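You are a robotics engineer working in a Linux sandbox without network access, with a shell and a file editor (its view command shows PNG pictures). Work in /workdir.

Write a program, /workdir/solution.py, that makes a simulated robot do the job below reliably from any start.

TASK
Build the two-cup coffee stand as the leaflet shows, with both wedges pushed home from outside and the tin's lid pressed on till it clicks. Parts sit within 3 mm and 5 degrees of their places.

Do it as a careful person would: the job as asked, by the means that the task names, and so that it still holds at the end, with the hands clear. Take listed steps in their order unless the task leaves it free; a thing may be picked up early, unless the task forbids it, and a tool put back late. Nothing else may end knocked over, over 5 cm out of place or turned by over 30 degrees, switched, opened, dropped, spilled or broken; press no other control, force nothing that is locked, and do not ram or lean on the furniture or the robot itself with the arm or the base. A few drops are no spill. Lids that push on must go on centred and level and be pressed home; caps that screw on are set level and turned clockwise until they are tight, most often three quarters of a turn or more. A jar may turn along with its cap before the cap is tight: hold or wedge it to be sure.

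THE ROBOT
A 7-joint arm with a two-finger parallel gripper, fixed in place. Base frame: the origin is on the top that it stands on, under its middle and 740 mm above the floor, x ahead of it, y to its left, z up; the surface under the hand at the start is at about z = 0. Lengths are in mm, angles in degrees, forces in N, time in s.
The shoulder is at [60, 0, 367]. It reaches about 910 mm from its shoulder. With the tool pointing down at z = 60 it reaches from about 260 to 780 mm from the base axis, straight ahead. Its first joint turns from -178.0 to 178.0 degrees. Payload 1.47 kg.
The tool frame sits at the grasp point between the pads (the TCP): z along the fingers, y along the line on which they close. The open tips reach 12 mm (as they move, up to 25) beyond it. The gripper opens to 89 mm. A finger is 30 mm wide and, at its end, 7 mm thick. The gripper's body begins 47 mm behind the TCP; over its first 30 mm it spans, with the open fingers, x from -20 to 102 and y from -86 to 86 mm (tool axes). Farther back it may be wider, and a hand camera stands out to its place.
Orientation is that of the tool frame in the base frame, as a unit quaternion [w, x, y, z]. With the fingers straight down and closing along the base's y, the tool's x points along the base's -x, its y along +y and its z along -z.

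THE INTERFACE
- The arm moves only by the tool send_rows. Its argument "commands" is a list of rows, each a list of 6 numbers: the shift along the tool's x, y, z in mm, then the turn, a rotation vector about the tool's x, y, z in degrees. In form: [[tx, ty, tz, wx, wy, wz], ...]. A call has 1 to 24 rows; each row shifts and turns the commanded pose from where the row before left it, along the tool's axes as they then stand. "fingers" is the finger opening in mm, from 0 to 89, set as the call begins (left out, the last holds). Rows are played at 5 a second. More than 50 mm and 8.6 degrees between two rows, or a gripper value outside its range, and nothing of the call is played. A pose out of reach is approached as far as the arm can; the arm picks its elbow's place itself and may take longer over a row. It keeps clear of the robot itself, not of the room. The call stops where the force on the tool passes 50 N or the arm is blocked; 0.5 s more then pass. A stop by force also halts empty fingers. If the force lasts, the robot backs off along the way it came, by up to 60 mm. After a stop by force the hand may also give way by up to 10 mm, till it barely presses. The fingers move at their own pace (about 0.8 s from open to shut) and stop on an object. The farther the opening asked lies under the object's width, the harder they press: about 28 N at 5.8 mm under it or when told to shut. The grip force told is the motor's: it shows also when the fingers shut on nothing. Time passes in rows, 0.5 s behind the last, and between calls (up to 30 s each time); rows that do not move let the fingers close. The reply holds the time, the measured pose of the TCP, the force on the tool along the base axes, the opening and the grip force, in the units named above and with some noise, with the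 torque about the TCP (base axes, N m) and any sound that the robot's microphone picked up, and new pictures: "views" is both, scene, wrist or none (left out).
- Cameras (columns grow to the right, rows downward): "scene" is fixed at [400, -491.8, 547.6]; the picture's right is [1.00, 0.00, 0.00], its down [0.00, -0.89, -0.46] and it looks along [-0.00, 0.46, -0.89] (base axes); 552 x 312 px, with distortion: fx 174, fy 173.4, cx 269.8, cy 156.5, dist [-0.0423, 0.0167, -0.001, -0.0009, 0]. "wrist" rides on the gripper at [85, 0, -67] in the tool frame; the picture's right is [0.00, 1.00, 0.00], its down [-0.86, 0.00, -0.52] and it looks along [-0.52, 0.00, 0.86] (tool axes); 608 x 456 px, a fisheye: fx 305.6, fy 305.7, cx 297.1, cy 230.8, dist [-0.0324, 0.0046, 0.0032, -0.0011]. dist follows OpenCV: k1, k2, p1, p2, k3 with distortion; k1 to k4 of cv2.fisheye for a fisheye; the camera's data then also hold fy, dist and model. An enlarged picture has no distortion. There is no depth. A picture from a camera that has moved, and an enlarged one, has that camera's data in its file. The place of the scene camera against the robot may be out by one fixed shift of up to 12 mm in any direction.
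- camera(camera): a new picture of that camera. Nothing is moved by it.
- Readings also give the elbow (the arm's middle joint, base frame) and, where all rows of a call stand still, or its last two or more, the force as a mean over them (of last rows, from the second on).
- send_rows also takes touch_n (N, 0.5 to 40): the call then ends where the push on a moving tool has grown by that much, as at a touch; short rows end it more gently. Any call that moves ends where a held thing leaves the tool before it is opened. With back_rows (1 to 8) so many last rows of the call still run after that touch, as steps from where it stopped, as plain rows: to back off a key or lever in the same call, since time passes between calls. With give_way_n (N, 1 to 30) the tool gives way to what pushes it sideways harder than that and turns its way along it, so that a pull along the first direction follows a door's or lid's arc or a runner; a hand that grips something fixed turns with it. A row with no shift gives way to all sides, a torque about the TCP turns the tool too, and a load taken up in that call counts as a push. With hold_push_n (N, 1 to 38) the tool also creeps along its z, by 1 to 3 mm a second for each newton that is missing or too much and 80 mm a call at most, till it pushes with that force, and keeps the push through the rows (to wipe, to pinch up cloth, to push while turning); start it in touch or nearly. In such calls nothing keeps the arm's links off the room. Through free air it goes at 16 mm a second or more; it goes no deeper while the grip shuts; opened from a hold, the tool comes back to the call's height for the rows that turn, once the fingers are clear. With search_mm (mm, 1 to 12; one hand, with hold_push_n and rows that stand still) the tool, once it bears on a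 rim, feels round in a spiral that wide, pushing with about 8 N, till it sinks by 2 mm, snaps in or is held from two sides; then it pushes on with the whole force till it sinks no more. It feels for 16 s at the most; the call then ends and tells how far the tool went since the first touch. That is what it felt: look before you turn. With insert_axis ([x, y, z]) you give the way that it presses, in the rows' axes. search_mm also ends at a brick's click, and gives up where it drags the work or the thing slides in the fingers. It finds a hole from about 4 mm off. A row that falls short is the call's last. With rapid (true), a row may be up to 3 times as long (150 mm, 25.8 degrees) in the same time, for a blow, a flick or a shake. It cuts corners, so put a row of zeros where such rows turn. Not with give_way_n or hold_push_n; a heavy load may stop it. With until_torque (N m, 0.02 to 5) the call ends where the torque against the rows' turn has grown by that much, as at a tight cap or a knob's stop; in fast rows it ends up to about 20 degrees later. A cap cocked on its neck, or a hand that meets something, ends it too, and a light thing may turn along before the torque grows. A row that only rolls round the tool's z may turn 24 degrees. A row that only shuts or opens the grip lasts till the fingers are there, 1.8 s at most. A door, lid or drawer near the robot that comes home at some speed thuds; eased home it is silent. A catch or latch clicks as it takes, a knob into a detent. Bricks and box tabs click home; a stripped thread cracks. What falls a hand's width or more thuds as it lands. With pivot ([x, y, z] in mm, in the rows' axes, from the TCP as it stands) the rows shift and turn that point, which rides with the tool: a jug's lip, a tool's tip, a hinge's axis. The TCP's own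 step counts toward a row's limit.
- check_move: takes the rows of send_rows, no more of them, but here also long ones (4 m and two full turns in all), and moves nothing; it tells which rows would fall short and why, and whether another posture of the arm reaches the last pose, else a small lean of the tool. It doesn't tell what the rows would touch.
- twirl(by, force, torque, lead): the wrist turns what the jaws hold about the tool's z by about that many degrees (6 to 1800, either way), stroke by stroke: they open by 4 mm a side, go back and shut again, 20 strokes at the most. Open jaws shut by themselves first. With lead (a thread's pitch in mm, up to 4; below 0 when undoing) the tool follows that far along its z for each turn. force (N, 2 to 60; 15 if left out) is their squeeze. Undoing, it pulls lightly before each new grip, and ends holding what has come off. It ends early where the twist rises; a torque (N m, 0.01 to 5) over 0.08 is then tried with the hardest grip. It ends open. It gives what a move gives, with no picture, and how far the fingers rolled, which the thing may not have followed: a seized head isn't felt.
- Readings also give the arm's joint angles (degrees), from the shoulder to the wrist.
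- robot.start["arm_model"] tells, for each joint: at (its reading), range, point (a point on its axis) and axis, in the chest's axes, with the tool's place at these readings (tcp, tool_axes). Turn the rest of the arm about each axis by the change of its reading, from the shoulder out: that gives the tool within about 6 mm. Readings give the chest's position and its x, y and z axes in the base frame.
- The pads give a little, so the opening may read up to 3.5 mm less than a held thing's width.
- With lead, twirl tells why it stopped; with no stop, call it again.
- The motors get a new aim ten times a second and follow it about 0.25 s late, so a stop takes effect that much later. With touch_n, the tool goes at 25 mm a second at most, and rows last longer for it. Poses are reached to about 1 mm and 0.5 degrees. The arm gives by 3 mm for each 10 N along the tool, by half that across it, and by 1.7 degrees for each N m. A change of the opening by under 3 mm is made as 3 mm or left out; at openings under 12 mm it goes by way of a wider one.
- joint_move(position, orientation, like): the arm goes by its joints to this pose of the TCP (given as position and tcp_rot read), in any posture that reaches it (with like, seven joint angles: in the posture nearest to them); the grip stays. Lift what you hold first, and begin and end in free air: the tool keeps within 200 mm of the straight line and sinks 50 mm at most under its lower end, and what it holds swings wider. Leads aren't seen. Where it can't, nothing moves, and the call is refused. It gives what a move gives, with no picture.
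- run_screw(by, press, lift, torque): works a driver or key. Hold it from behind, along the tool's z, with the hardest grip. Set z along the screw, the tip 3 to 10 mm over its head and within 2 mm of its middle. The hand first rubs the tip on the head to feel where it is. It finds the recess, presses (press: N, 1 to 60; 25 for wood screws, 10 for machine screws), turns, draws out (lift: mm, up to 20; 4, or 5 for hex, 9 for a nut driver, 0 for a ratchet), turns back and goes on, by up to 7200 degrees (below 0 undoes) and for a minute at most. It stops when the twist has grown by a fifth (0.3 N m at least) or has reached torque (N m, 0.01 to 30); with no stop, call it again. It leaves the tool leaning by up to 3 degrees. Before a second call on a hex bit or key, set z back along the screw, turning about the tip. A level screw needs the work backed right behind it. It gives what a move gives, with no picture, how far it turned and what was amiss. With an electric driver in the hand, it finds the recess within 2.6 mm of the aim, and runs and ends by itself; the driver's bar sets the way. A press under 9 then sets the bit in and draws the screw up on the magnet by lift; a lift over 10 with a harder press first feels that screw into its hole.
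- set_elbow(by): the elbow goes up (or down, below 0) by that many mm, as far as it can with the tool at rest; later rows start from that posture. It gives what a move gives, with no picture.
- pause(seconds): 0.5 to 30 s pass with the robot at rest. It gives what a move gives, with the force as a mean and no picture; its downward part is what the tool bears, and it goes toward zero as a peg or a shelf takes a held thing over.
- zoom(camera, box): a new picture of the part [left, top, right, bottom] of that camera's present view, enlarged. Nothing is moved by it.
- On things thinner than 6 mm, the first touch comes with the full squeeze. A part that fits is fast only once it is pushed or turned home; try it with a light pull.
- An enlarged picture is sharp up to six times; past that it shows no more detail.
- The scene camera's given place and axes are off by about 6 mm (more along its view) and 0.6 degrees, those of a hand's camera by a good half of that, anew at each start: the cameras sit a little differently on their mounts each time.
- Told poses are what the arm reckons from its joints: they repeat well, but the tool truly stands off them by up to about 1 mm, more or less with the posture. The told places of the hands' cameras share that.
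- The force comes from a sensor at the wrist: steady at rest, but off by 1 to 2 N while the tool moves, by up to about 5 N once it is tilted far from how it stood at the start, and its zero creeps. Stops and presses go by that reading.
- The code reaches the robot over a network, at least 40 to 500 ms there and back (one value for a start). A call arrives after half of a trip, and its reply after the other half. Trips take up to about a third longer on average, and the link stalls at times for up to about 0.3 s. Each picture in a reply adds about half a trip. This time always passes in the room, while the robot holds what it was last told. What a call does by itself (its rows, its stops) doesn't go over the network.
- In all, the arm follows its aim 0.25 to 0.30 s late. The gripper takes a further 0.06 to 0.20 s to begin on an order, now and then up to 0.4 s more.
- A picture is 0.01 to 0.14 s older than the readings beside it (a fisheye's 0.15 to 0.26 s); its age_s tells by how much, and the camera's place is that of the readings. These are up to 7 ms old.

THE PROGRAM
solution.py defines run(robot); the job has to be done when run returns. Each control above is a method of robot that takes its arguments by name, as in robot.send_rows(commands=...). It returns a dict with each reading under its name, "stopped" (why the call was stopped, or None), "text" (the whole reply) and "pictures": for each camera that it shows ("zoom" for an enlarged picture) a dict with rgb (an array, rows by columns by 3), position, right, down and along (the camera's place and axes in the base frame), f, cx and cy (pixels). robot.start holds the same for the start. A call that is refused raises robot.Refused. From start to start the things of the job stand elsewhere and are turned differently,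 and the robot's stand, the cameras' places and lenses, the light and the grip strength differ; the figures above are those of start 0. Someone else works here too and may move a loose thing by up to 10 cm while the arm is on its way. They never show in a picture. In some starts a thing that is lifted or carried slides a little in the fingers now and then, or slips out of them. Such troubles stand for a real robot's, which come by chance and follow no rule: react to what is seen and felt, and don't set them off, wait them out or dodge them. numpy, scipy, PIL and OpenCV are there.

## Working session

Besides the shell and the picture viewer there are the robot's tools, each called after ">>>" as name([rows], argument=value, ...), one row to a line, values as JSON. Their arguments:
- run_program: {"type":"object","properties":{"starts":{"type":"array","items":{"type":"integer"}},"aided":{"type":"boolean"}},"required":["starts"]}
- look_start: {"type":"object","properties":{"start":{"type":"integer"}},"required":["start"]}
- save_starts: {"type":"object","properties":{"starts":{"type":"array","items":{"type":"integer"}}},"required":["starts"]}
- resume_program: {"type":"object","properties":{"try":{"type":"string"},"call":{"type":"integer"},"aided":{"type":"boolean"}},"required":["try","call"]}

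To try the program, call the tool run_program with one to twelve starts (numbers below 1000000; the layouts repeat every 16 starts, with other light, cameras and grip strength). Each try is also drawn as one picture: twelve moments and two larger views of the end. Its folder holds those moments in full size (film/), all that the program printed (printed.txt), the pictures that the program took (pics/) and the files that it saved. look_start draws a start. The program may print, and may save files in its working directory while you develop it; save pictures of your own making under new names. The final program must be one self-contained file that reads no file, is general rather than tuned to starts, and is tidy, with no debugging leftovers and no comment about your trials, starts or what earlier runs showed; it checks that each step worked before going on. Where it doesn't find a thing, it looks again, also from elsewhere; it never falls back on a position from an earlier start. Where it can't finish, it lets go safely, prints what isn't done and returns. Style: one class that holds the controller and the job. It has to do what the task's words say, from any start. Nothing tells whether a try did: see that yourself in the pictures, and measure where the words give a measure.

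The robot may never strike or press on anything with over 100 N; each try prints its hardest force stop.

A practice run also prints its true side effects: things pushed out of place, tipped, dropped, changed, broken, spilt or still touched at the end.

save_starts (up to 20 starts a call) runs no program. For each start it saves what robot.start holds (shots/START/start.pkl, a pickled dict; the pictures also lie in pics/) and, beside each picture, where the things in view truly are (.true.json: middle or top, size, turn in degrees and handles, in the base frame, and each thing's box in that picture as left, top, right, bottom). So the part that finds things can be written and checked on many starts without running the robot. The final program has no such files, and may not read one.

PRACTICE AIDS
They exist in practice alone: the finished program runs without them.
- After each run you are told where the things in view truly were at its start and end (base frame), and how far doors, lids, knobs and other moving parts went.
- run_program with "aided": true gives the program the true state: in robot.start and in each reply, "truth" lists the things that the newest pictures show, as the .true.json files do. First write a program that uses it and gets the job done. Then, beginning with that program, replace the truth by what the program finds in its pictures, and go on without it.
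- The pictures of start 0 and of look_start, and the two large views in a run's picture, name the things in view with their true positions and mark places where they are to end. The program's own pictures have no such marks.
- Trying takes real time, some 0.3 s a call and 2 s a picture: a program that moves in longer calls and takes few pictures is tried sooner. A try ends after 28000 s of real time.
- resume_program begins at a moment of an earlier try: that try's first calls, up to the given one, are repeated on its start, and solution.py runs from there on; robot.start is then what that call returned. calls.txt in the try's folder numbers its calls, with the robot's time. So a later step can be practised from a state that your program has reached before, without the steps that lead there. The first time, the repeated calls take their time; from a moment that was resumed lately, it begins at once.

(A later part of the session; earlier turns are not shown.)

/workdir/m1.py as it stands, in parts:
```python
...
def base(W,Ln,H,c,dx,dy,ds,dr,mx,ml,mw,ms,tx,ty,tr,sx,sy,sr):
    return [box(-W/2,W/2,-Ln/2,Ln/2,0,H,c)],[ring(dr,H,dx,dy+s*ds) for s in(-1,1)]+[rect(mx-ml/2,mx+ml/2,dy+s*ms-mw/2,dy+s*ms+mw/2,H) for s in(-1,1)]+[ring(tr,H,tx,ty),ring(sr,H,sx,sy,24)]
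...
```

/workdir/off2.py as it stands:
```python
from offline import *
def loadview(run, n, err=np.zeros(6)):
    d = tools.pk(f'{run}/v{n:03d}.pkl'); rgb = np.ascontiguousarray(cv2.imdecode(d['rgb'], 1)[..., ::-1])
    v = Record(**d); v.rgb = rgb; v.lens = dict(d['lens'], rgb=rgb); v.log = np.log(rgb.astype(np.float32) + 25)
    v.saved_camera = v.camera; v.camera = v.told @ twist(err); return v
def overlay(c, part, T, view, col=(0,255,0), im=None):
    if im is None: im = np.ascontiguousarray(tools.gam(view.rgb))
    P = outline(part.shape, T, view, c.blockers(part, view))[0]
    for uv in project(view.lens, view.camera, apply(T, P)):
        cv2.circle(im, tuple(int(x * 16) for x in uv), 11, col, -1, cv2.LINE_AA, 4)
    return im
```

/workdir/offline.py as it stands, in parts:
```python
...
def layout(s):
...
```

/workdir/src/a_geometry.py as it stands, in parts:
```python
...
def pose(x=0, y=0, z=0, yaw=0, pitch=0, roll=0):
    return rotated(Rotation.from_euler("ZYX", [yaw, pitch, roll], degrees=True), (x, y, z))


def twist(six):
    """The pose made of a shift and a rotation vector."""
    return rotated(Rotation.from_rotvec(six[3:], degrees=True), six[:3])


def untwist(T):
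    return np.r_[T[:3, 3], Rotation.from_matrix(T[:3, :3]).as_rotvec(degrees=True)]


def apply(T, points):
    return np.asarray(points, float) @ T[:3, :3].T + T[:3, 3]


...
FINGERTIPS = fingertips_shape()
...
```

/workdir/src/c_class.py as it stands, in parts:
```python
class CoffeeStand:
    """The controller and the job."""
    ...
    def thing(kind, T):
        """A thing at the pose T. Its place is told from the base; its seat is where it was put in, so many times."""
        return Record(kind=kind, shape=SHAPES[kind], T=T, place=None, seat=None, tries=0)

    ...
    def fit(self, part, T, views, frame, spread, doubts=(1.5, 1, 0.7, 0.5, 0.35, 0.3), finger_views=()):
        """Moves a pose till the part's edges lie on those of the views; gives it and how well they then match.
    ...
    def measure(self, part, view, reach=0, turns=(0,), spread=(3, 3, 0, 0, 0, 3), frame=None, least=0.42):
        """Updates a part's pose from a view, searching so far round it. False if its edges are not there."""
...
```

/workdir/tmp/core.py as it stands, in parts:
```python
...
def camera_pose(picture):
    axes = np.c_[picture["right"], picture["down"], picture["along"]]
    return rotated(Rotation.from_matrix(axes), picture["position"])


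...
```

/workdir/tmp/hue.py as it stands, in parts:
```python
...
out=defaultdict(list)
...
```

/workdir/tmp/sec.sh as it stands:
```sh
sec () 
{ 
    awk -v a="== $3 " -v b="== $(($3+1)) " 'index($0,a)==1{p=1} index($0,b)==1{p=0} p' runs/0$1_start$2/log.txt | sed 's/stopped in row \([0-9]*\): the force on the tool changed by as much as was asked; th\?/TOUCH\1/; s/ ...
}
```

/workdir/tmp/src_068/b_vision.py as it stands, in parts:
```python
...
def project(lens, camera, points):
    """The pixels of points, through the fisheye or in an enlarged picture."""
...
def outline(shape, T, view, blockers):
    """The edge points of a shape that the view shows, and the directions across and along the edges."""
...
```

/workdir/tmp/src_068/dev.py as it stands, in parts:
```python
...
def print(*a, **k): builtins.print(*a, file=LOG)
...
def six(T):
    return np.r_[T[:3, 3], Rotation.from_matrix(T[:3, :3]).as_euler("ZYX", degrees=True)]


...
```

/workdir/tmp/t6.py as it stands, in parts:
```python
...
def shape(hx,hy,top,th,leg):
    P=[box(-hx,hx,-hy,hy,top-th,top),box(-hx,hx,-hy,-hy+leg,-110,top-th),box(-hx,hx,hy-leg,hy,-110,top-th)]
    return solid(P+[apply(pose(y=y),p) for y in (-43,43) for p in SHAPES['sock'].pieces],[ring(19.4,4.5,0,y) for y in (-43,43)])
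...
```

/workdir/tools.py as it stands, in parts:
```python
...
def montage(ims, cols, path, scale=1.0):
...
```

```bash
cd /workdir; grep " cal " runs/073_start88/log.txt; source tmp/sec.sh; for s in 0 3 4 5; do sec 73 88 $s 45 150; done; grep -m2 "stops so far\|passed 50" runs/073_start88/log.txt | cut -c1-300; grep -l " cal .* 0.58" runs/*/log.txt
```

```text
 cal [-0.92 -2.59  3.7  -0.36 -0.06  0.23] [ 314.46 -252.18   27.8     0.18    0.      0.  ] 0.69 from [ 317.03 -255.04   27.8    -0.01    0.      0.  ]
== 0 dish: call 77 t 144.3 cpu 58
 grip dish #52 lean 0 yaw 62 spin 30 room 10.8
 v30 dish ok 0.84 at [ 292.3 -501. 0. 2. 0. -0. ] d [ 0.6 0.6 0. -0. 0. -0. ] TRUE[-1.3 1. 0.5] y t0/0
 v31 dish ok 0.56 at [ 292.6 -500.8 0. 1.9 0. 0. ] d [ 0.3 0.2 0. 0. 0. -0. ] TRUE[-1.6 0.8 0.5] y t0/0
 v32 held dish 0.69 0.69 at [ 296.1 -172.3 73.7 30.3 0. 0.2] d [ 0.2 -0.4 0.1 -0. 0. 0.2] TRUE[-1.1 0.3 -0.2] y t0/0
 v33 base ok 0.91 at [ 316.6 -250.6 27.8 0.2 -0. 0. ] d [ 2.1 1.6 -0. 0. -0. 0. ]
 #99 t182.9 {'touch_n': 4} p[298.1, -171.6, 48.6] F[0.0, -0.1, -0.1] w70.0/27.4 TOUCH5 
 before press [-0.1 0.08 -0.35 0.07 -0.17 0.3 ]
 #100 t184.2 {'touch_n': 4} p[298.0, -171.5, 48.6] F[-0.1, -0.2, -0.2] w70.0/28.2 TOUCH3 
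 after press [-0.11 0.12 -0.35 0.07 -0.23 0.08]
 v34 dish ok 0.96 at [ 297.3 -172.3 24.9 30.2 0.1 0.3] d [-1.7 -0.9 0.4 0.3 0.1 -0. ] TRUE[-0.3 1.3 -0.4] y t0/0
 SEATED dish [-1.7 -0.9 0.4 0.3 0.1 -0. ] nominal [-1.03 -1.62 0.37] []
== 3 cup: call 187 t 327.2 cpu 69
 #188 t328.5 {} p[307.2, -508.4, 189.5] F[0.3, -0.4, -0.2] w31.8/0.0 {'stops so far': '1, the hardest at 50 N'}
 #189 t331.4 joint {} p[316.8, -186.3, 285.2] F[0.1, -0.3, 0.2] w31.8/0.1 {'stops so far': '1, the hardest at 50 N'}
 v46 dish ok 0.97 at [ 296.8 -173.4 24.9 30.4 0.1 0.3] d [-0.7 -0.7 0. -0. 0. 0.2] TRUE[ 0.2 2.4 -0.4] y t0/0
 grip cup #0 lean 0 yaw -11 spin 0 room 14.0
 #191 t333.9 {'fingers': 72.0} p[316.7, -186.8, 285.4] F[0.6, -0.5, -0.1] w72.1/0.1 {'stops so far': '1, the hardest at 50 N'}
 #192 t337.1 joint {} p[151.0, -504.3, 181.1] F[0.2, -0.5, 0.2] w72.1/0.0 {'stops so far': '1, the hardest at 50 N'}
 #193 t338.5 {} p[151.2, -504.1, 137.1] F[0.3, -0.4, -0.1] w72.1/0.1 {'stops so far': '1, the hardest at 50 N'}
 v47 cup ok 0.73 at [ 151.8 -503.3 0. -10.7 -0. 0. ] d [ 0.4 1.2 -0. -0. 0. 0.3] TRUE[-0.5 1.4 -0. ] y-1 t0/0
 #196 t342.8 {'touch_n': 4} p[151.2, -503.1, 77.3] F[0.1, -0.2, 0.2] w72.1/0.0 {'stops so far': '1, the hardest at 50 N'}
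 #197 t344.7 {'touch_n': 4} p[151.9, -503.5, 52.2] F[0.2, -0.1, -0.1] w72.1/0.0 {'stops so far': '1, the hardest at 50 N'}
 v48 cup ok 0.78 at [ 152. -503.4 0. -11.4 -0. 0. ] d [ 0.3 -0.1 0. -0. -0. -0.7] TRUE[-0.8 1.3 -0. ] y-1 t0/0
 #199 t346.6 {'fingers': 0.0} p[151.9, -503.3, 52.2] F[0.3, -0.3, 0.3] w56.0/27.0 {'stops so far': '1, the hardest at 50 N'}
 #200 t348.6 {'touch_n': 20} p[151.7, -503.1, 77.0] F[0.3, -0.6, -0.8] w56.0/28.0 {'stops so far': '1, the hardest at 50 N'}
 #201 t350.1 {} p[151.6, -503.1, 137.3] F[0.4, -0.3, -0.7] w56.0/27.6 {'stops so far': '1, the hardest at 50 N'}
 #202 t351.5 {} p[151.7, -503.1, 207.5] F[0.3, -0.4, -0.7] w56.0/27.0 {'stops so far': '1, the hardest at 50 N'}
 #203 t354.1 joint {} p[297.6, -170.8, 207.3] F[0.2, -0.6, -0.3] w56.0/27.0 {'stops so far': '1, the hardest at 50 N'}
 #204 t355.5 {} p[297.5, -171.5, 137.0] F[0.3, -0.7, -0.7] w56.0/27.3 {'stops so far': '1, the hardest at 50 N'}
 v49 held cup 0.63 0.74 at [ 299.5 -171.7 84.9 0.1 -1.4 -0.1] d [-0.9 -0.1 -0. 0. -0. 1.4] TRUE[-1.4 0.7 0.4] y0 t0/1
 #206 t358.8 {'touch_n': 4} p[297.5, -171.7, 105.7] F[0.2, -0.4, -0.7] w56.0/27.1 {'stops so far': '1, the hardest at 50 N'}
 v50 dish ok 0.93 at [ 296.9 -171. 24.9 30.2 0.1 0.3] d [ 0.5 1.3 -0. 0. -0. -0. ] TRUE[ 0.1 0.1 -0.4] y t0/0
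 #208 t361.0 {'touch_n': 6} p[296.8, -170.8, 100.9] F[0.2, -0.2, -0.7] w56.0/26.9 {'stops so far': '1, the hardest at 50 N'}
 #209 t362.2 {'touch_n': 6} p[297.0, -170.9, 98.4] F[0.4, -0.4, -0.7] w56.0/27.3 {'stops so far': '1, the hardest at 50 N'}
 #210 t363.3 {'touch_n': 6} p[296.9, -170.8, 96.2] F[0.3, -0.5, -0.6] w56.0/26.9 {'stops so far': '1, the hardest at 50 N'}
 #211 t364.4 {'touch_n': 6} p[296.4, -171.8, 94.0] F[0.4, -0.3, -0.3] w56.0/26.8 {'stops so far': '1, the hardest at 50 N'}
 #212 t367.1 {'touch_n': 4} p[297.0, -170.9, 80.8] F[0.6, -0.3, 0.6] w56.0/27.8 TOUCH10 {'stops so far': '1, the hardest at 50 N'}
 #213 t368.3 {} p[296.7, -171.1, 82.3] F[0.2, -0.5, -0.6] w56.0/27.6 {'stops so far': '1, the hardest at 50 N'}
 before press [ 0. -0.05 2.2 -0.13 -0.13 0.11]
 #214 t369.8 {'touch_n': 4} p[297.0, -171.2, 80.9] F[0.4, -0.3, 0.3] w56.0/27.5 TOUCH4 {'stops so far': '1, the hardest at 50 N'}
 after press [ 0.3 -0.15 0.8 -0.13 -0.13 0.11]
 #215 t371.7 {'fingers': 59.1} p[297.1, -171.2, 80.9] F[0.2, -0.3, -0.1] w59.1/0.1 {'stops so far': '1, the hardest at 50 N'}
 #216 t372.8 {'fingers': 63.0} p[297.0, -171.2, 80.8] F[0.4, -0.3, 0.0] w63.3/0.0 {'stops so far': '1, the hardest at 50 N'}
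 #217 t374.4 {} p[297.0, -171.3, 105.4] F[0.5, -0.1, 0.2] w63.3/0.0 {'stops so far': '1, the hardest at 50 N'}
 #218 t375.9 {'fingers': 72.0} p[297.1, -171.3, 105.4] F[0.5, -0.2, -0.2] w72.1/0.0 {'stops so far': '1, the hardest at 50 N'}
 #219 t377.3 {} p[298.2, -171.5, 160.5] F[0.5, -0.2, -0.2] w72.1/0.1 {'stops so far': '1, the hardest at 50 N'}
 v51 cup ok 0.85 at [ 295.8 -171.9 28.9 -0.3 0.1 -0.1] d [-1.7 -1. 0.9 -0.1 0.1 -0.5] TRUE[-0.4 0.8 -0.9] y-1 t0/0
 SEATED cup [-1.7 -1. 0.9 -0.1 0.1 -0.5] nominal [-2.29 -1.13 1.28] []
 #221 t379.3 {'fingers': 72.1} p[298.3, -171.6, 160.4] F[0.4, -0.2, -0.1] w72.1/0.1 {'stops so far': '1, the hardest at 50 N'}
== 4 cup: call 221 t 379.3 cpu 72
 #222 t380.4 {} p[298.0, -171.9, 181.5] F[0.3, -0.1, -0.2] w72.1/0.1 {'stops so far': '1, the hardest at 50 N'}
 #223 t384.2 joint {} p[300.1, -264.7, 287.5] F[0.4, 0.0, -0.1] w72.1/0.1 {'stops so far': '1, the hardest at 50 N'}
 v52 dish ok 0.94 at [ 296.5 -263. 25.1 0.2 0.2 0.2] d [-1.5 -1.3 -0. 0. -0. -0. ] TRUE[ 0.5 2.1 -0.6] y t0/0
 grip cup #0 lean 0 yaw -7 spin 0 room 25.0
 #225 t386.0 {'fingers': 72.0} p[300.0, -264.5, 287.3] F[0.3, -0.1, -0.1] w72.1/0.0 {'stops so far': '1, the hardest at 50 N'}
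 #226 t389.1 joint {} p[137.6, -606.9, 186.9] F[0.3, 0.2, -0.4] w72.1/0.1 {'stops so far': '1, the hardest at 50 N'}
 #227 t390.5 {} p[137.8, -606.5, 137.6] F[0.4, -0.2, -0.1] w72.1/0.2 {'stops so far': '1, the hardest at 50 N'}
 v53 cup ok 0.75 at [ 138.1 -605. 0. -6.5 -0. -0. ] d [ 0.1 1.4 0. -0. 0. 1. ] TRUE[-0.7 0.8 -0. ] y-1 t0/0
 #230 t394.7 {'touch_n': 4} p[138.3, -605.0, 77.2] F[0.4, -0.2, -0.1] w72.1/0.0 {'stops so far': '1, the hardest at 50 N'}
 #231 t396.6 {'touch_n': 4} p[138.5, -604.9, 52.3] F[0.2, -0.2, 0.1] w72.1/0.1 {'stops so far': '1, the hardest at 50 N'}
 v54 cup ok 0.77 at [ 138.4 -604.9 0. -7.5 -0. -0. ] d [ 0.3 0.1 0. -0. -0. -1. ] TRUE[-1. 0.5 -0. ] y0 t0/0
 #233 t398.8 {'fingers': 0.0} p[138.5, -605.0, 52.5] F[0.0, -0.1, 0.5] w56.0/27.2 {'stops so far': '1, the hardest at 50 N'}
 #234 t400.8 {'touch_n': 20} p[138.1, -605.1, 77.0] F[0.4, 0.0, -1.0] w56.0/27.2 {'stops so far': '1, the hardest at 50 N'}
 #235 t402.3 {} p[138.0, -605.1, 137.7] F[0.4, 0.0, -0.7] w56.0/27.3 {'stops so far': '1, the hardest at 50 N'}
 #236 t403.8 {} p[138.4, -604.9, 212.2] F[0.6, -0.2, 0.0] w34.6/2.0 stopped in row 3: the held thing left the tool; the commanded pose is now t {'hear
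TROUBLE 236 403.8 the cup slipped out of the fingers
 #237 t406.7 {'touch_n': 15} p[138.6, -604.9, 262.7] F[0.4, 0.1, -0.2] w0.0/22.6 {'stops so far': '1, the hardest at 50 N'}
 #238 t409.7 joint {} p[317.6, -251.9, 286.7] F[0.1, -0.3, -0.2] w0.0/22.1 {'stops so far': '1, the hardest at 50 N'}
 v55 base ok 0.93 at [ 315.4 -252. 27.8 0.1 -0. 0. ] d [-1. -1.2 -0. -0. 0. -0.1]
FIND AGAIN cup [ 138.38 -604.92 0. -7.53 -0. -0. ] near [ 138.41 -604.78 182.2 ]
 #240 t413.8 joint {} p[130.0, -604.9, 287.1] F[0.1, -0.1, 0.0] w0.0/22.2 {'stops so far': '1, the hardest at 50 N'}
 #242 t417.6 joint {} p[126.7, -605.8, 286.9] F[0.2, 0.1, -0.1] w0.0/22.7 {'stops so far': '1, the hardest at 50 N'}
 make_out v[56, 57] cup at [ 128. -604. 29.] 1 -> 0.04 [ 138.1 -615.3 -0. -8.3 0.1 0.1] TRUE[25.2 66.9 -7. ] y1 t90/0 cpu 1
 #244 t420.3 {'fingers': 89.0} p[126.7, -605.7, 286.9] F[0.1, 0.0, -0.1] w88.5/0.0 {'stops so far': '1, the hardest at 50 N'}
 #245 t422.1 joint {} p[128.5, -528.7, 289.4] F[0.3, -0.3, 0.0] w88.5/0.2 {'stops so far': '1, the hardest at 50 N'}
 #247 t424.7 joint {} p[166.2, -564.2, 286.0] F[0.0, 0.3, 0.1] w88.5/0.1 {'stops so far': '1, the hardest at 50 N'}
 #249 t427.6 joint {} p[147.4, -567.4, 285.8] F[0.1, -0.1, 0.0] w88.5/0.0 {'stops so far': '1, the hardest at 50 N'}
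 make_out v[59, 60] cup at [ 155. -554. 22.] 1152 -> 0.67 [ 179.7 -560.3 25.4 -95.5 -34.9 88.1] TRUE[1.3 1.4 1.8] y88 t90/88 cpu 48
 #251 t459.1 {'fingers': 89.0} p[147.4, -567.3, 285.8] F[0.3, 0.0, -0.1] w88.5/0.0 {'stops so far': '1, the hardest at 50 N'}
 #252 t462.3 joint {} p[139.8, -605.3, 286.8] F[0.6, 0.3, -0.5] w88.5/0.0 {'stops so far': '1, the hardest at 50 N'}
 #254 t464.7 joint {} p[161.9, -562.3, 287.1] F[0.6, -0.3, -0.1] w88.5/0.1 {'stops so far': '1, the hardest at 50 N'}
 #256 t467.6 joint {} p[141.7, -566.5, 286.1] F[0.3, 0.1, -0.3] w88.5/0.1 {'stops so far': '1, the hardest at 50 N'}
 make_out v[62, 63] cup at [ 150. -552. 22.] 1152 -> 0.65 [ 180.1 -560.8 29.3 -95.9 -36.3 88.5] TRUE[ 0.8 2. -1.7] y89 t90/89 cpu 70
 #258 t500.5 joint {} p[139.5, -605.9, 287.4] F[0.8, 0.3, -0.3] w88.5/0.1 {'stops so far': '1, the hardest at 50 N'}
 #260 t503.5 joint {} p[137.5, -606.2, 287.2] F[0.0, 0.0, -0.3] w88.5/0.1 {'stops so far': '1, the hardest at 50 N'}
 make_out v[64, 65] cup at [ 138. -605. 22.] 1152 -> 0.60 [ 122.2 -553.4 27.6 -96.9 -38. -90.8] TRUE[1. 1.9 1.1] y90 t90/91 cpu 70
FOUND [ 179.68 -560.28 25.41 -95.48 -34.87 88.08]
 grip cup #428 lean -62 yaw 155 spin 0 room 25.0
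 #262 t535.3 {'fingers': 72.0} p[137.5, -606.2, 287.1] F[0.0, 0.1, -0.2] w71.8/0.1 {'stops so far': '1, the hardest at 50 N'}
 #263 t539.6 joint {} p[53.0, -553.5, 182.8] F[-0.4, 0.2, -0.5] w71.8/0.0 {'stops so far': '1, the hardest at 50 N'}
 #264 t541.1 {} p[53.3, -553.4, 70.8] F[-0.1, 0.4, -0.2] w71.8/0.1 {'stops so far': '1, the hardest at 50 N'}
 v66 cup ok 0.70 at [ 180.9 -558.2 25.4 -95.4 -34.9 88.1] d [-1.8 1.3 -1. 0. 0. 0. ] TRUE[ 0.1 -0.6 1.8] y88 t90/88
 #267 t545.6 {'touch_n': 4} p[108.3, -552.2, 43.4] F[-0.3, 0.3, -0.3] w71.8/0.0 {'stops so far': '1, the hardest at 50 N'}
 #268 t547.6 {'touch_n': 4} p[130.3, -552.9, 31.6] F[-0.3, 0.4, -0.1] w71.8/0.0 {'stops so far': '1, the hardest at 50 N'}
== 5 tin: call 323 t 630.0 cpu 268
 grip tin #78 lean 0 yaw 98 spin 0 room 23.0
 #324 t631.5 {'fingers': 70.0} p[298.7, -261.2, 161.7] F[0.2, 0.0, -0.2] w69.3/0.0 {'stops so far': '1, the hardest at 50 N'}
 #325 t632.7 {} p[298.6, -260.8, 180.5] F[0.2, -0.2, -0.3] w69.3/0.0 {'stops so far': '1, the hardest at 50 N'}
 #326 t636.1 joint {} p[176.8, -416.0, 181.0] F[0.2, -0.2, -0.2] w69.3/0.0 {'stops so far': '1, the hardest at 50 N'}
 #327 t637.4 {} p[177.0, -415.5, 139.2] F[0.0, -0.2, -0.2] w69.3/0.0 {'stops so far': '1, the hardest at 50 N'}
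 v76 tin ok 0.87 at [ 177.9 -414.6 0. 7.7 0. 0. ] d [1.2 1. 0. 0. 0. 0.1]
 #330 t641.8 {'touch_n': 4} p[178.1, -414.7, 79.7] F[-0.3, -0.3, -0.1] w69.3/0.1 {'stops so far': '1, the hardest at 50 N'}
 #331 t643.7 {'touch_n': 4} p[178.3, -414.8, 54.5] F[0.0, 0.1, -0.4] w69.3/0.2 {'stops so far': '1, the hardest at 50 N'}
 v77 tin ok 0.70 at [ 178.1 -413.7 0. 7.7 0. 0. ] d [0.4 0.8 0. 0. 0. 0. ]
 #333 t646.2 {'fingers': 0.0} p[178.3, -414.7, 54.7] F[0.0, -0.1, -0.3] w52.1/27.8 {'stops so far': '1, the hardest at 50 N'}
 #334 t648.1 {'touch_n': 20} p[177.6, -414.6, 79.6] F[0.0, -0.2, -1.0] w52.1/27.6 {'stops so far': '1, the hardest at 50 N'}
 #335 t649.7 {} p[177.9, -414.7, 139.8] F[0.1, 0.0, -1.2] w52.1/28.0 {'stops so far': '1, the hardest at 50 N'}
 #336 t651.0 {} p[178.1, -414.2, 214.7] F[-0.1, -0.1, -0.9] w52.1/28.0 {'stops so far': '1, the hardest at 50 N'}
 #337 t652.4 joint {} p[292.3, -378.5, 214.8] F[-0.2, -0.1, -0.5] w52.1/28.0 {'stops so far': '1, the hardest at 50 N'}
 #338 t654.0 {} p[291.8, -378.8, 127.4] F[0.0, 0.0, -0.7] w52.1/28.0 {'stops so far': '1, the hardest at 50 N'}
 v78 held tin 0.91 0.91 at [ 291.8 -378.1 73. -0.1 0. 0.3] d [ 0.4 -0.2 -0.1 -0. -0. 0.2]
 #340 t656.6 {'touch_n': 4} p[291.8, -378.6, 96.0] F[0.1, -0.1, -0.5] w52.1/27.7 {'stops so far': '1, the hardest at 50 N'}
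 v79 base ok 0.90 at [ 316.1 -251.1 27.8 0.1 -0. 0. ] d [ 0.7 0.9 -0. -0. 0. 0. ]
 #342 t658.2 {'touch_n': 6} p[292.4, -377.4, 91.0] F[-0.2, -0.1, -0.8] w52.1/27.9 {'stops so far': '1, the hardest at 50 N'}
 #343 t659.4 {'touch_n': 6} p[292.7, -377.7, 88.5] F[0.0, -0.3, -0.2] w52.1/27.4 {'stops so far': '1, the hardest at 50 N'}
 #344 t660.5 {'touch_n': 6} p[292.5, -377.8, 86.3] F[-0.1, -0.2, -0.4] w52.1/27.9 {'stops so far': '1, the hardest at 50 N'}
 #345 t661.6 {'touch_n': 6} p[292.7, -377.9, 84.0] F[0.2, -0.5, -0.7] w52.1/27.8 {'stops so far': '1, the hardest at 50 N'}
 #346 t663.9 {'touch_n': 4} p[293.0, -377.8, 74.9] F[-0.1, -0.1, 0.1] w52.1/27.2 TOUCH8 {'stops so far': '1, the hardest at 50 N'}
 before press [ 0.42 -0.24 0.59 -0.08 0.17 -0.09]
 #347 t665.4 {'touch_n': 8} p[292.9, -377.7, 74.9] F[0.0, 0.3, 0.4] w52.1/27.8 TOUCH4 {'stops so far': '1, the hardest at 50 N'}
 after press [ 0.32 0.01 0.59 -0.08 0.17 0.08]
 #348 t667.3 {'fingers': 55.2} p[293.0, -377.8, 74.8] F[0.2, -0.2, -0.1] w55.3/0.2 {'stops so far': '1, the hardest at 50 N'}
 #349 t668.7 {'fingers': 61.0} p[292.9, -377.8, 74.8] F[0.4, 0.0, -0.1] w61.2/0.1 {'stops so far': '1, the hardest at 50 N'}
 #350 t670.2 {} p[292.9, -377.8, 99.9] F[0.1, -0.3, -0.1] w61.2/0.1 {'stops so far': '1, the hardest at 50 N'}
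 #351 t671.8 {'fingers': 70.0} p[293.0, -377.8, 99.8] F[0.0, -0.3, -0.1] w70.3/0.1 {'stops so far': '1, the hardest at 50 N'}
 #352 t673.1 {} p[293.7, -377.0, 154.8] F[-0.1, -0.4, -0.2] w70.3/0.0 {'stops so far': '1, the hardest at 50 N'}
 v80 tin ok 0.96 at [ 291.9 -378.2 20.5 -0.1 0.7 0.2] d [-0.4 -1.1 0.7 0.2 0.7 -0.2]
 SEATED tin [-0.4 -1.1 0.7 0.2 0.7 -0.2] nominal [-0.42 -1.13 0.66] []
 #354 t684.6 {'touch_n': 15} p[292.9, -377.6, 405.8] F[-0.1, -0.4, -0.1] w70.3/0.1 {'stops so far': '1, the hardest at 50 N'}
== end: call 354 t 684.6 cpu 269
   #131 t229.7 send_ {'touch_n': 4} p[298.6, -261.4, 48.3] F[-0.2, -0.4, -0.3] w68.2/25.7 q[-48, 21, 0, 151, 0, 8, 27] stopped in row 3: the force on the tool passed its limit at 50 N (the readi {'stops so far': '1, the hardest at 50 N'}
   #132 t231.6 send_ {'fingers': 71.3} p[298.5, -261.4, 48.1] F[-0.6, -0.4, 0.0] w71.0/0.0 q[-48, 21, 0, 151, 0, 8, 27]  {'stops so far': '1, the hardest at 50 N'}
runs/051_start53/log.txt
runs/061_start15/log.txt
```

```bash
cd /workdir; sed -n '/^def fingertips_shape/,/^def /p' src/a_geometry.py; sed -n '/^def edge_offsets/,/^def /p;/^def outline/,/^def /p' src/b_vision.py; ls -d runs/*/v005.pkl | wc -l; ls runs/051_start53/v00*.pkl; cat > tmp/cal.py <<'E'
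import sys; sys.path.insert(0,'/workdir')
from off2 import *
import re
def load(run):
    line=[l for l in open(f'{run}/log.txt') if l.startswith(' cal')][0]
    G=[np.array(x.split(),float) for x in re.findall(r'\[(.*?)\]',line)]
    V=[loadview(run,n) for n in range(1,17)]
    first=[i for i,v in enumerate(V) if v.rgb.shape[:2]!=(456,608)][0]
    V=V[first:first+12]
    views=[v for v in V if v.rgb.shape[:2]!=(456,608)]; fv=[v for v in V if v.rgb.shape[:2]==(456,608)]
    c=CoffeeStand(Record(start=tools.load(0))); c.base=c.thing('base',pose(*G[2][:4]))
    c.mount=twist(np.mean([untwist(inv(v.tool)@v.told) for v in fv]+[untwist(c.mount)],axis=0))
    for v in fv: v.tool=v.told@inv(c.mount)
    return c,views[:2*len(fv)],fv,G
if __name__=='__main__':
    c,views,fv,G=load(sys.argv[1]); print(len(views),len(fv),G)
    for v in views+fv: v.camera=v.told@twist(G[0])
    ims=[]
    for v in fv:
        im=np.ascontiguousarray(cv2.resize((255*(v.rgb/255.)**0.5).astype('uint8'),None,fx=3,fy=3,interpolation=cv2.INTER_CUBIC))
        P=outline(FINGERTIPS,v.tool,v,[])[0]
        for uv in project(v.lens,v.camera,apply(v.tool,P)): cv2.circle(im,tuple(int((x*3+1)*16) for x in uv),12,(0,255,0),-1,cv2.LINE_AA,4)
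        ims.append(im[780:1230,380:1420])
    cv2.imwrite('tmp/a.png',np.vstack([np.hstack(ims[:2]),np.hstack(ims[2:4])])[...,::-1])
E
python tmp/cal.py runs/073_start88
```

```text
def fingertips_shape():
    """The tips of the wide open fingers, exact enough to calibrate the camera on."""
    finger = [box(-14, 14, 44.9, 47, -24, 10.7), box(-15, 15, 47, 52.7, -24, 11.2), box(-9, 9, 52.7, 57.5, -24, 1.5)]
    shape = solid(finger + [piece * [1, -1, 1] for piece in finger], step=0.7)
    x, y, z = shape.points[:, 0], np.abs(shape.points[:, 1]), shape.points[:, 2]
    backs, ends = (np.abs(x) > 10) & (y > 52.6) & (z > 3), (y > 47.1) & (z > 11.1)
    pads = (y < 45) & ((z > 10.6) | (x < 0) & (z > -18))
    for name in ("points", "along", "face", "other_face", "rim"):
        setattr(shape, name, getattr(shape, name)[backs | ends | pads])
    return shape


# The parts' own axes are those they have on the stand: x to its back, z up.
def base_shape():
def outline(shape, T, view, blockers):
    """The edge points of a shape that the view shows, and the directions across and along the edges."""
    eye = apply(inv(T), view.camera[:3, 3])
    sight = unit(eye - shape.points)
    facing, other = (sight * shape.face).sum(1), (sight * shape.other_face).sum(1)
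    crease = (facing > 0) & (other > 0) & ((shape.face * shape.other_face).sum(1) < 0.6)
    across = np.cross(shape.along, sight)
    seen = np.flatnonzero(np.where(shape.rim, facing > 0.05, (facing * other < 0) | crease)
                          & (norm(across, axis=1) > 0.2) & (apply(T, shape.points)[:, 2] > -0.5)
                          & inside(view, project(view.lens, view.camera, apply(T, shape.points))))
    for planes in shape.planes:
        seen = seen[~hidden(shape.points[seen], eye, planes, -0.15)]
    for blocker, B, margin in blockers:
        points, eye = apply(inv(B) @ T, shape.points[seen]), apply(inv(B), view.camera[:3, 3])
        passing = norm(np.cross(unit(points - eye), blocker.middle - eye), axis=1)
        near = np.flatnonzero(passing < blocker.radius + margin)
        covered = np.zeros(len(seen), bool)
        for planes in blocker.planes if len(near) else ():
            covered[near] |= hidden(points[near], eye, planes, margin)
        seen = seen[~covered]
    return shape.points[seen], unit(across[seen]), shape.along[seen]


def levers(points, across, frame):
def edge_offsets(view, points, across, along, doubt):
    """How far across each edge point the likeliest edge of the picture lies, and how strong that is."""
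    step = 0.1
    offsets = np.arange(-2.5 * doubt - 0.5, 2.5 * doubt + 0.51, step)
    lines = points[:, None] + offsets[:, None] * across[:, None]
    colours = np.mean([sample(view.log, project(view.lens, view.camera, lines + side * along[:, None]))
                       for side in (-0.5, 0, 0.5)], axis=0)
    blur = max(0.12, 0.7 * np.median(norm(points - view.camera[:3, 3], axis=1)) / view.lens["f"]) / step
    slope = gaussian_filter1d(colours, blur, axis=1, order=1) * blur * 2.5
    light = slope.mean(2)
    strength = np.sqrt(light ** 2 + 3 * ((slope - light[..., None]) ** 2).sum(2))
    middle = strength[:, 1:-1]
    peak = (middle > strength[:, :-2]) & (middle >= strength[:, 2:]) & (middle > 0.025)
    score = peak * middle / (middle + 0.1) * np.exp(-0.5 * (offsets[1:-1] / doubt) ** 2)
    best = score.argmax(1) + 1
    before, top, after = (strength[np.arange(len(best)), best + i] for i in (-1, 0, 1))
    between_steps = np.clip(0.5 * (before - after) / (before - 2 * top + after - 1e-9), -0.5, 0.5)
    return offsets[best] + step * between_steps, top * peak.any(1)


def evenly(slopes):
88
runs/051_start53/v001.pkl
runs/051_start53/v002.pkl
runs/051_start53/v003.pkl
runs/051_start53/v004.pkl
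runs/051_start53/v005.pkl
runs/051_start53/v006.pkl
runs/051_start53/v007.pkl
runs/051_start53/v008.pkl
runs/051_start53/v009.pkl
8 4 [array([-0.92, -2.59,  3.7 , -0.36, -0.06,  0.23]), array([ 314.46, -252.18,   27.8 ,    0.18,    0.  ,    0.  ]), array([ 317.03, -255.04,   27.8 ,   -0.01,    0.  ,    0.  ])]
```

View /workdir/tmp/a.png

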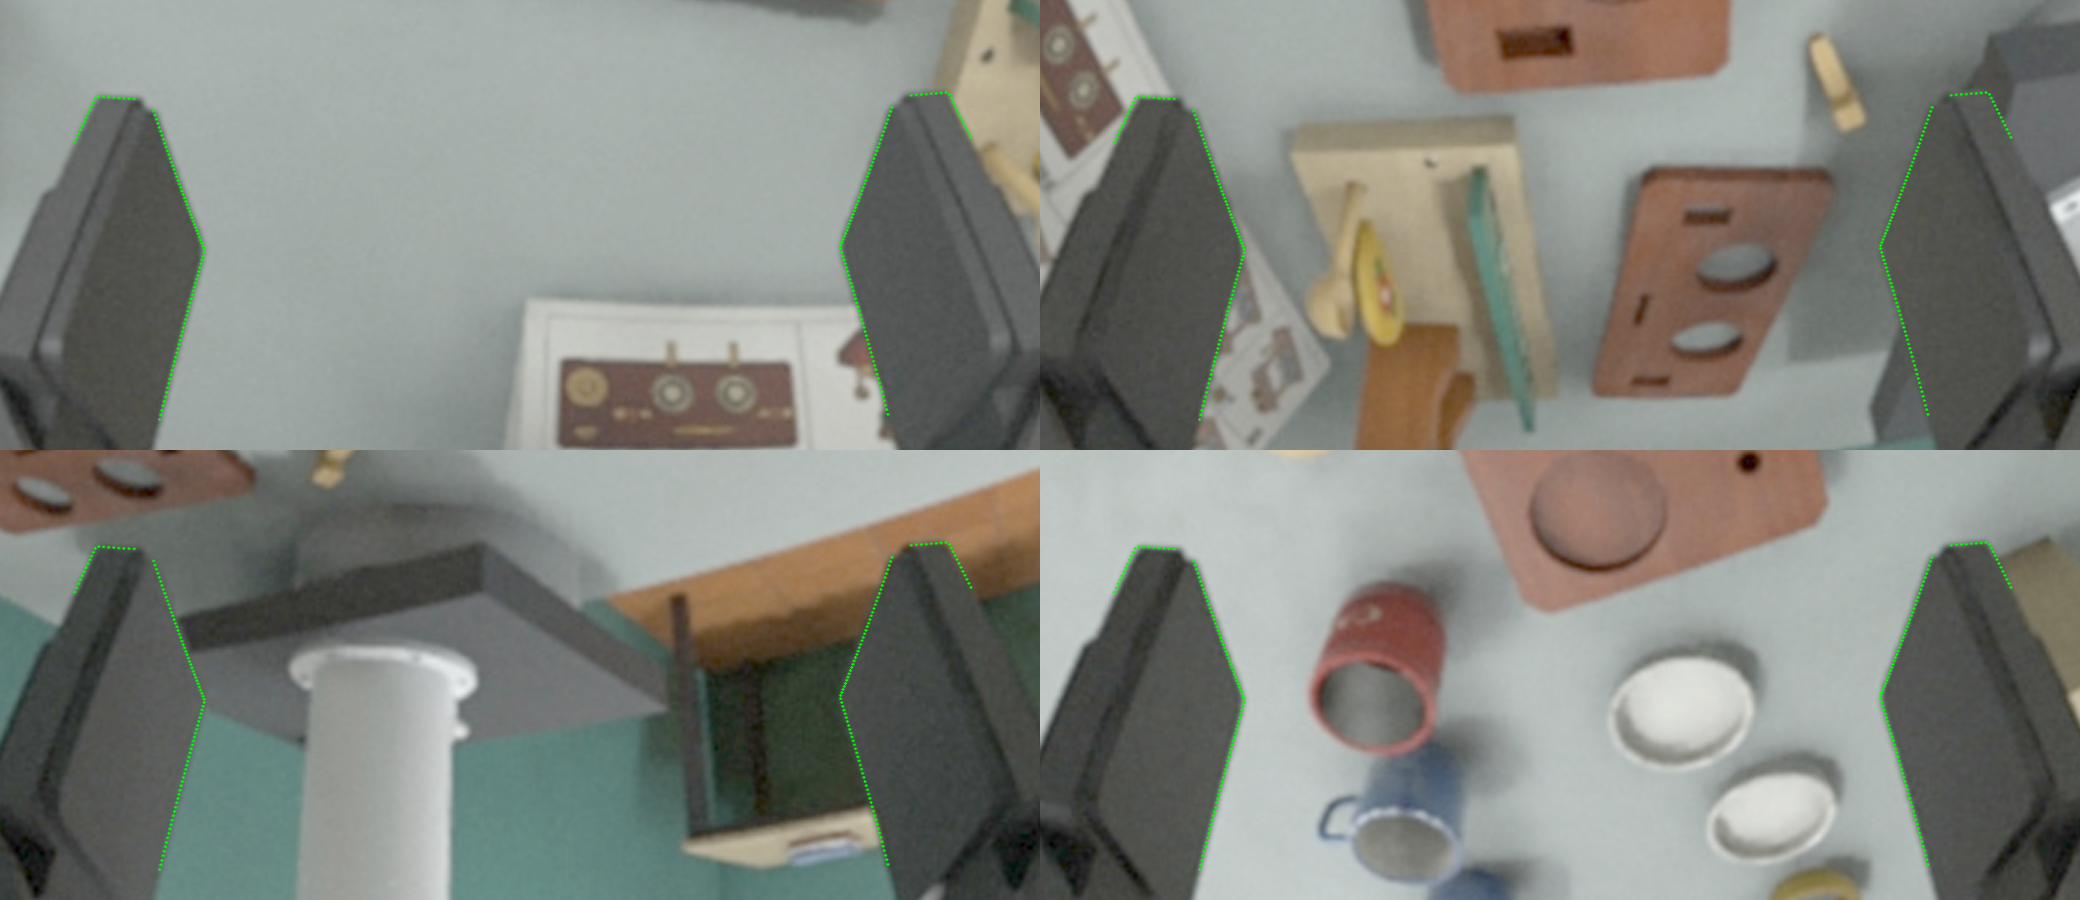

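```bash
cd /workdir; cat > tmp/cal2.py <<'E'
import sys; sys.path.insert(0,'/workdir/tmp')
from cal import *
for run in sys.argv[1:]:
    c,views,fv,G=load('runs/'+run); c.camera_error=G[0]; c.base.T=pose(*G[1][:4]); c.things=[c.base]
    for v in views+fv: v.camera=v.told@twist(G[0])
    print(run,G[0],G[1][:4])
    for i in range(0,len(views),2):
        T,s=c.fit(c.base,c.base.T,views[i:i+2],c.base.T,(5,5,5,0,0,5),(2,2,1.5,1,1,.7,.5,.4,.3,.3))
        print('   ',(six(T)[:4]-[315,-250,27.8,0]).round(2),round(s,2),'cam',views[i].camera[:3,3].round())
E
python tmp/cal2.py 073_start88 068_start71 068_start72 068_start73 051_start53; grep -h " cal " runs/0[3-7]*/log.txt | sed 's/[][]/ /g' | awk '{y=$9; if (y>-200) y-=100; printf "(%.1f,%.1f|%s) ", $8-315,y+250,$14}' | fold -w 200
```

```text
073_start88 [-0.92 -2.59  3.7  -0.36 -0.06  0.23] [ 314.46 -252.18   27.8     0.18]
    [ 1.01 -2.03 -0.07  0.26] 0.94 cam [ 308. -258.  354.]
    [-0.58 -2.11 -0.53  0.27] 0.88 cam [ 307. -381.  350.]
    [-0.7  -2.57 -0.72  0.03] 0.83 cam [ 534. -378.  310.]
    [-0.64 -2.52 -0.02  0.25] 0.81 cam [ 329. -218.  362.]
068_start71 [-0.23  3.71 -1.   -0.07  0.38 -0.25] [ 314.78 -250.44   27.8    -0.07]
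    [-0.27 -0.42 -0.13 -0.08] 0.92 cam [ 316. -252.  359.]
    [-0.07 -0.25 -0.34 -0.09] 0.87 cam [ 309. -376.  356.]
    [-0.53 -0.57 -0.42 -0.13] 0.86 cam [ 536. -373.  317.]
    [-0.16 -0.45 -0.06 -0.06] 0.92 cam [ 331. -220.  368.]
068_start72 [-1.67 -0.13  1.77 -0.05 -0.09  0.33] [ 314.57 -250.11   27.8    -0.11]
    [-0.44 -0.09 -0.18 -0.12] 0.95 cam [ 309. -258.  356.]
    [-0.42 -0.05 -0.01 -0.11] 0.88 cam [ 307. -381.  353.]
    [-0.48 -0.35 -0.13 -0.14] 0.9 cam [ 533. -377.  312.]
    [-0.38 -0.08 -0.49 -0.11] 0.94 cam [ 327. -219.  364.]
068_start73 [ 1.31 -0.06  2.08  0.05 -0.06  0.16] [ 314.73 -250.46   27.8    -0.04]
    [-0.3   0.23 -0.32 -0.02] 0.98 cam [ 309. -252.  356.]
    [-0.25 -0.3  -0.57 -0.04] 0.9 cam [ 306. -378.  352.]
    [-0.25 -0.5  -0.87 -0.01] 0.89 cam [ 534. -377.  312.]
    [-0.29 -0.57 -0.65 -0.05] 0.98 cam [ 330. -218.  363.]
051_start53 [ 3.31  1.   -2.58 -0.08 -0.08  0.04] [ 315.14 -148.05   27.8    -0.05]
    [ -0.65 102.06  -0.09  -0.06] 0.89 cam [ 310. -147.  361.]
    [  0.24 101.84  -0.22  -0.07] 0.79 cam [ 337. -273.  357.]
    [ -0.48 103.47   0.97   0.22] 0.81 cam [ 560. -215.  317.]
    [  0.15 101.96   0.31  -0.04] 0.93 cam [ 324. -110.  369.]
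(0.4,-0.3|0.87) (-0.2,0.4|0.92) (0.3,0.1|0.91) (-0.4,0.5|0.82) (0.1,-0.3|0.92) (0.1,0.0|0.83) (0.1,-0.7|0.92) (0.0,-0.2|0.88) (0.1,-0.2|0.91) (1.0,-1.3|0.87) (0.6,-0.3|0.88) (0.3,0.1|0.9) (0.1,-0.4|0.
92) (0.2,-0.2|0.86) (-0.5,-0.0|0.94) (-0.6,0.6|0.91) (0.6,-0.3|0.84) (0.3,0.2|0.93) (0.1,-0.2|0.88) (0.2,-0.2|0.84) (-0.5,0.1|0.9) (-0.6,0.5|0.85) (-0.2,-0.4|0.89) (0.8,-0.3|0.88) (-1.2,0.2|0.92) (-1.
0,-0.5|0.89) (-1.5,-1.0|0.92) (0.5,0.2|0.91) (-0.3,0.0|0.9) (-0.4,0.2|0.94) (0.1,0.5|0.8) (-0.9,-0.4|0.9) (0.5,0.2|0.9) (0.1,-0.1|0.83) (0.0,0.5|0.8) (0.3,-0.3|0.91) (0.4,-0.1|0.92) (0.5,-0.1|0.84) (0
.4,-0.3|0.92) (0.4,-0.2|0.92) (-0.3,-0.3|0.95) (0.8,-0.2|0.83) (0.3,-0.7|0.82) (0.4,-0.1|0.87) (0.8,-0.1|0.88) (0.3,-0.7|0.86) (-1.1,-0.1|0.96) (0.4,-0.3|0.92) (0.5,-0.4|0.87) (-0.4,0.4|0.87) (0.0,-0.
7|0.92) (0.8,-1.3|0.84) (-0.7,0.6|0.92) (0.4,0.0|0.81) (0.3,-0.4|0.92) (-0.3,-0.3|0.93) (-0.5,0.5|0.93) (0.4,0.2|0.91) (0.1,-0.3|0.9) (-0.4,0.1|0.94) (1.1,-0.2|0.87) (-0.3,0.1|0.95) (0.8,-0.5|0.88) (-
0.3,-0.9|0.92) (-0.6,-0.1|0.9) (0.1,1.9|0.58) (-0.4,-0.8|0.94) (0.8,-0.1|0.9) (-1.1,-0.2|0.88) (-0.8,0.2|0.89) (0.2,0.0|0.89) (-1.2,0.1|0.93) (-0.8,0.1|0.85) (-0.0,0.2|0.91) (0.9,-0.3|0.87) (-0.1,-0.4
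|0.92) (-0.0,-0.3|0.89) (-1.2,0.0|0.95) (-0.9,-0.1|0.87) (-0.0,0.1|0.93) (0.8,-0.1|0.89) (0.2,0.1|0.89) (-0.7,0.2|0.87) (-0.2,-0.4|0.9) (-0.4,-0.1|0.92) (-0.3,-0.5|0.85) (0.6,-0.7|0.87) (-0.3,-1.1|0.9
) (0.4,-0.3|0.87) (0.0,-0.5|0.93) (-0.1,0.4|0.92) (-0.5,-2.2|0.69) 
```

```bash
cd /workdir; cat runs/072_start88/pics/453_*.json | tr -d ' \n' | cut -c1-400; echo; cat > tmp/rel.py <<'E'
import sys; sys.path.insert(0,'/workdir')
from off2 import *
err=np.array([-0.92,-2.59,3.7,-0.36,-0.06,0.23])
c=layout(8); c.things=[c.base]; c.base.T=pose(315.4,-252,27.8)
dish=c.thing('dish',pose(297,-262,24.9)); cup=c.thing('cup',pose(296,-263,28)); c.things+=[dish,cup,c.thing('dish',pose(297,-172,24.9)),c.thing('cup',pose(297,-172,28))]
ims=[]
for n,z,w in ((421,28,72),(426,28,72),(430,28,72),(439,54,56),(453,28,72),(694,28,72)):
    f=glob.glob(f'runs/072_start88/pics/{n}_*.png')[0]; pic=json.load(open(f[:-3]+'json')); pic={k:(np.array(v) if isinstance(v,list) else v) for k,v in pic.items()}; pic['rgb']=cv2.imread(f)[...,::-1].copy()
    told=camera_pose(pic); v=Record(lens=pic,rgb=pic['rgb'],log=np.log(pic['rgb'].astype(np.float32)+25),told=told,camera=told@twist(err),width=w,tool=told@inv(c.mount))
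    cup.T=pose(296,-263,z); out=[]; im=None
    for p,sp in ((cup,(2,2,1,2,2,2)),(dish,(1,1,0,0,0,.1)),(c.base,(1,1,0,0,0,.1))):
        c.measure(p,v,4,spread=sp); out.append(f'{p.kind} {six(p.T).round(1)} {c.last_fit.share:.2f}'); im=overlay(c,p,p.T,v,im=im)
    print(n,v.tool[:3,3].round(1),*out); ims.append(cv2.resize(im,(600,600)))
tools.montage(ims,3,'tmp/a.png',1)
E
python tmp/rel.py | sed 's/  */ /g'
```

```text
{"position":[211.4,-264.2,233.1],"right":[0.0024,1.0,0.0038],"down":[0.8692,-0.004,0.4944],"along":[0.4944,0.0021,-0.8692],"f":878.0,"cx":297.2,"cy":417.4,"age_s":0.179}

421 [ 297.4 -262.5 161.2] cup [ 294.9 -264.5 28.8 -0. 0.1 -0.7] 0.85 dish [ 296.7 -262. 24.9 0. 0. 0. ] 0.95 base [ 315.5 -251. 27.8 0. -0. -0. ] 0.80
426 [ 294.9 -262.3 166.3] cup [ 294.6 -264.6 28.7 0.1 0.2 -0.9] 0.83 dish [ 296.4 -262. 24.9 0. 0. 0. ] 0.97 base [ 315.2 -250.9 27.8 0. -0. -0. ] 0.83
430 [ 294.7 -263. 80.9] cup [ 295.5 -263.2 29.1 0.2 -0.7 -0.2] 0.88 dish [ 296.8 -261.3 24.9 0. 0. 0. ] 0.92 base [ 315.8 -250.2 27.8 0.1 0. -0. ] 0.82
439 [ 295.9 -262.8 106.5] cup [ 296.7 -263.7 53.9 -0.5 -0.5 -0.1] 0.80 dish [ 296.8 -261.7 24.9 0. 0. -0. ] 0.95 base [ 315.7 -250.3 27.8 0.1 0. -0. ] 0.90
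453 [ 297.2 -263.4 161.2] cup [ 296. -263.1 27.7 -1. -0.4 0.5] 0.83 dish [ 296.6 -261.8 24.9 0. 0. 0. ] 0.96 base [ 315.2 -250.8 27.8 0.1 -0. -0. ] 0.89
694 [ 289.2 -267.7 296.4] cup [ 294.7 -264.9 28.3 -1. -0. 0.9] 0.77 dish [ 296.6 -261.8 24.9 0. 0. 0. ] 0.38 base [ 314.4 -252.3 27.8 0.1 -0. -0. ] 0.69
```

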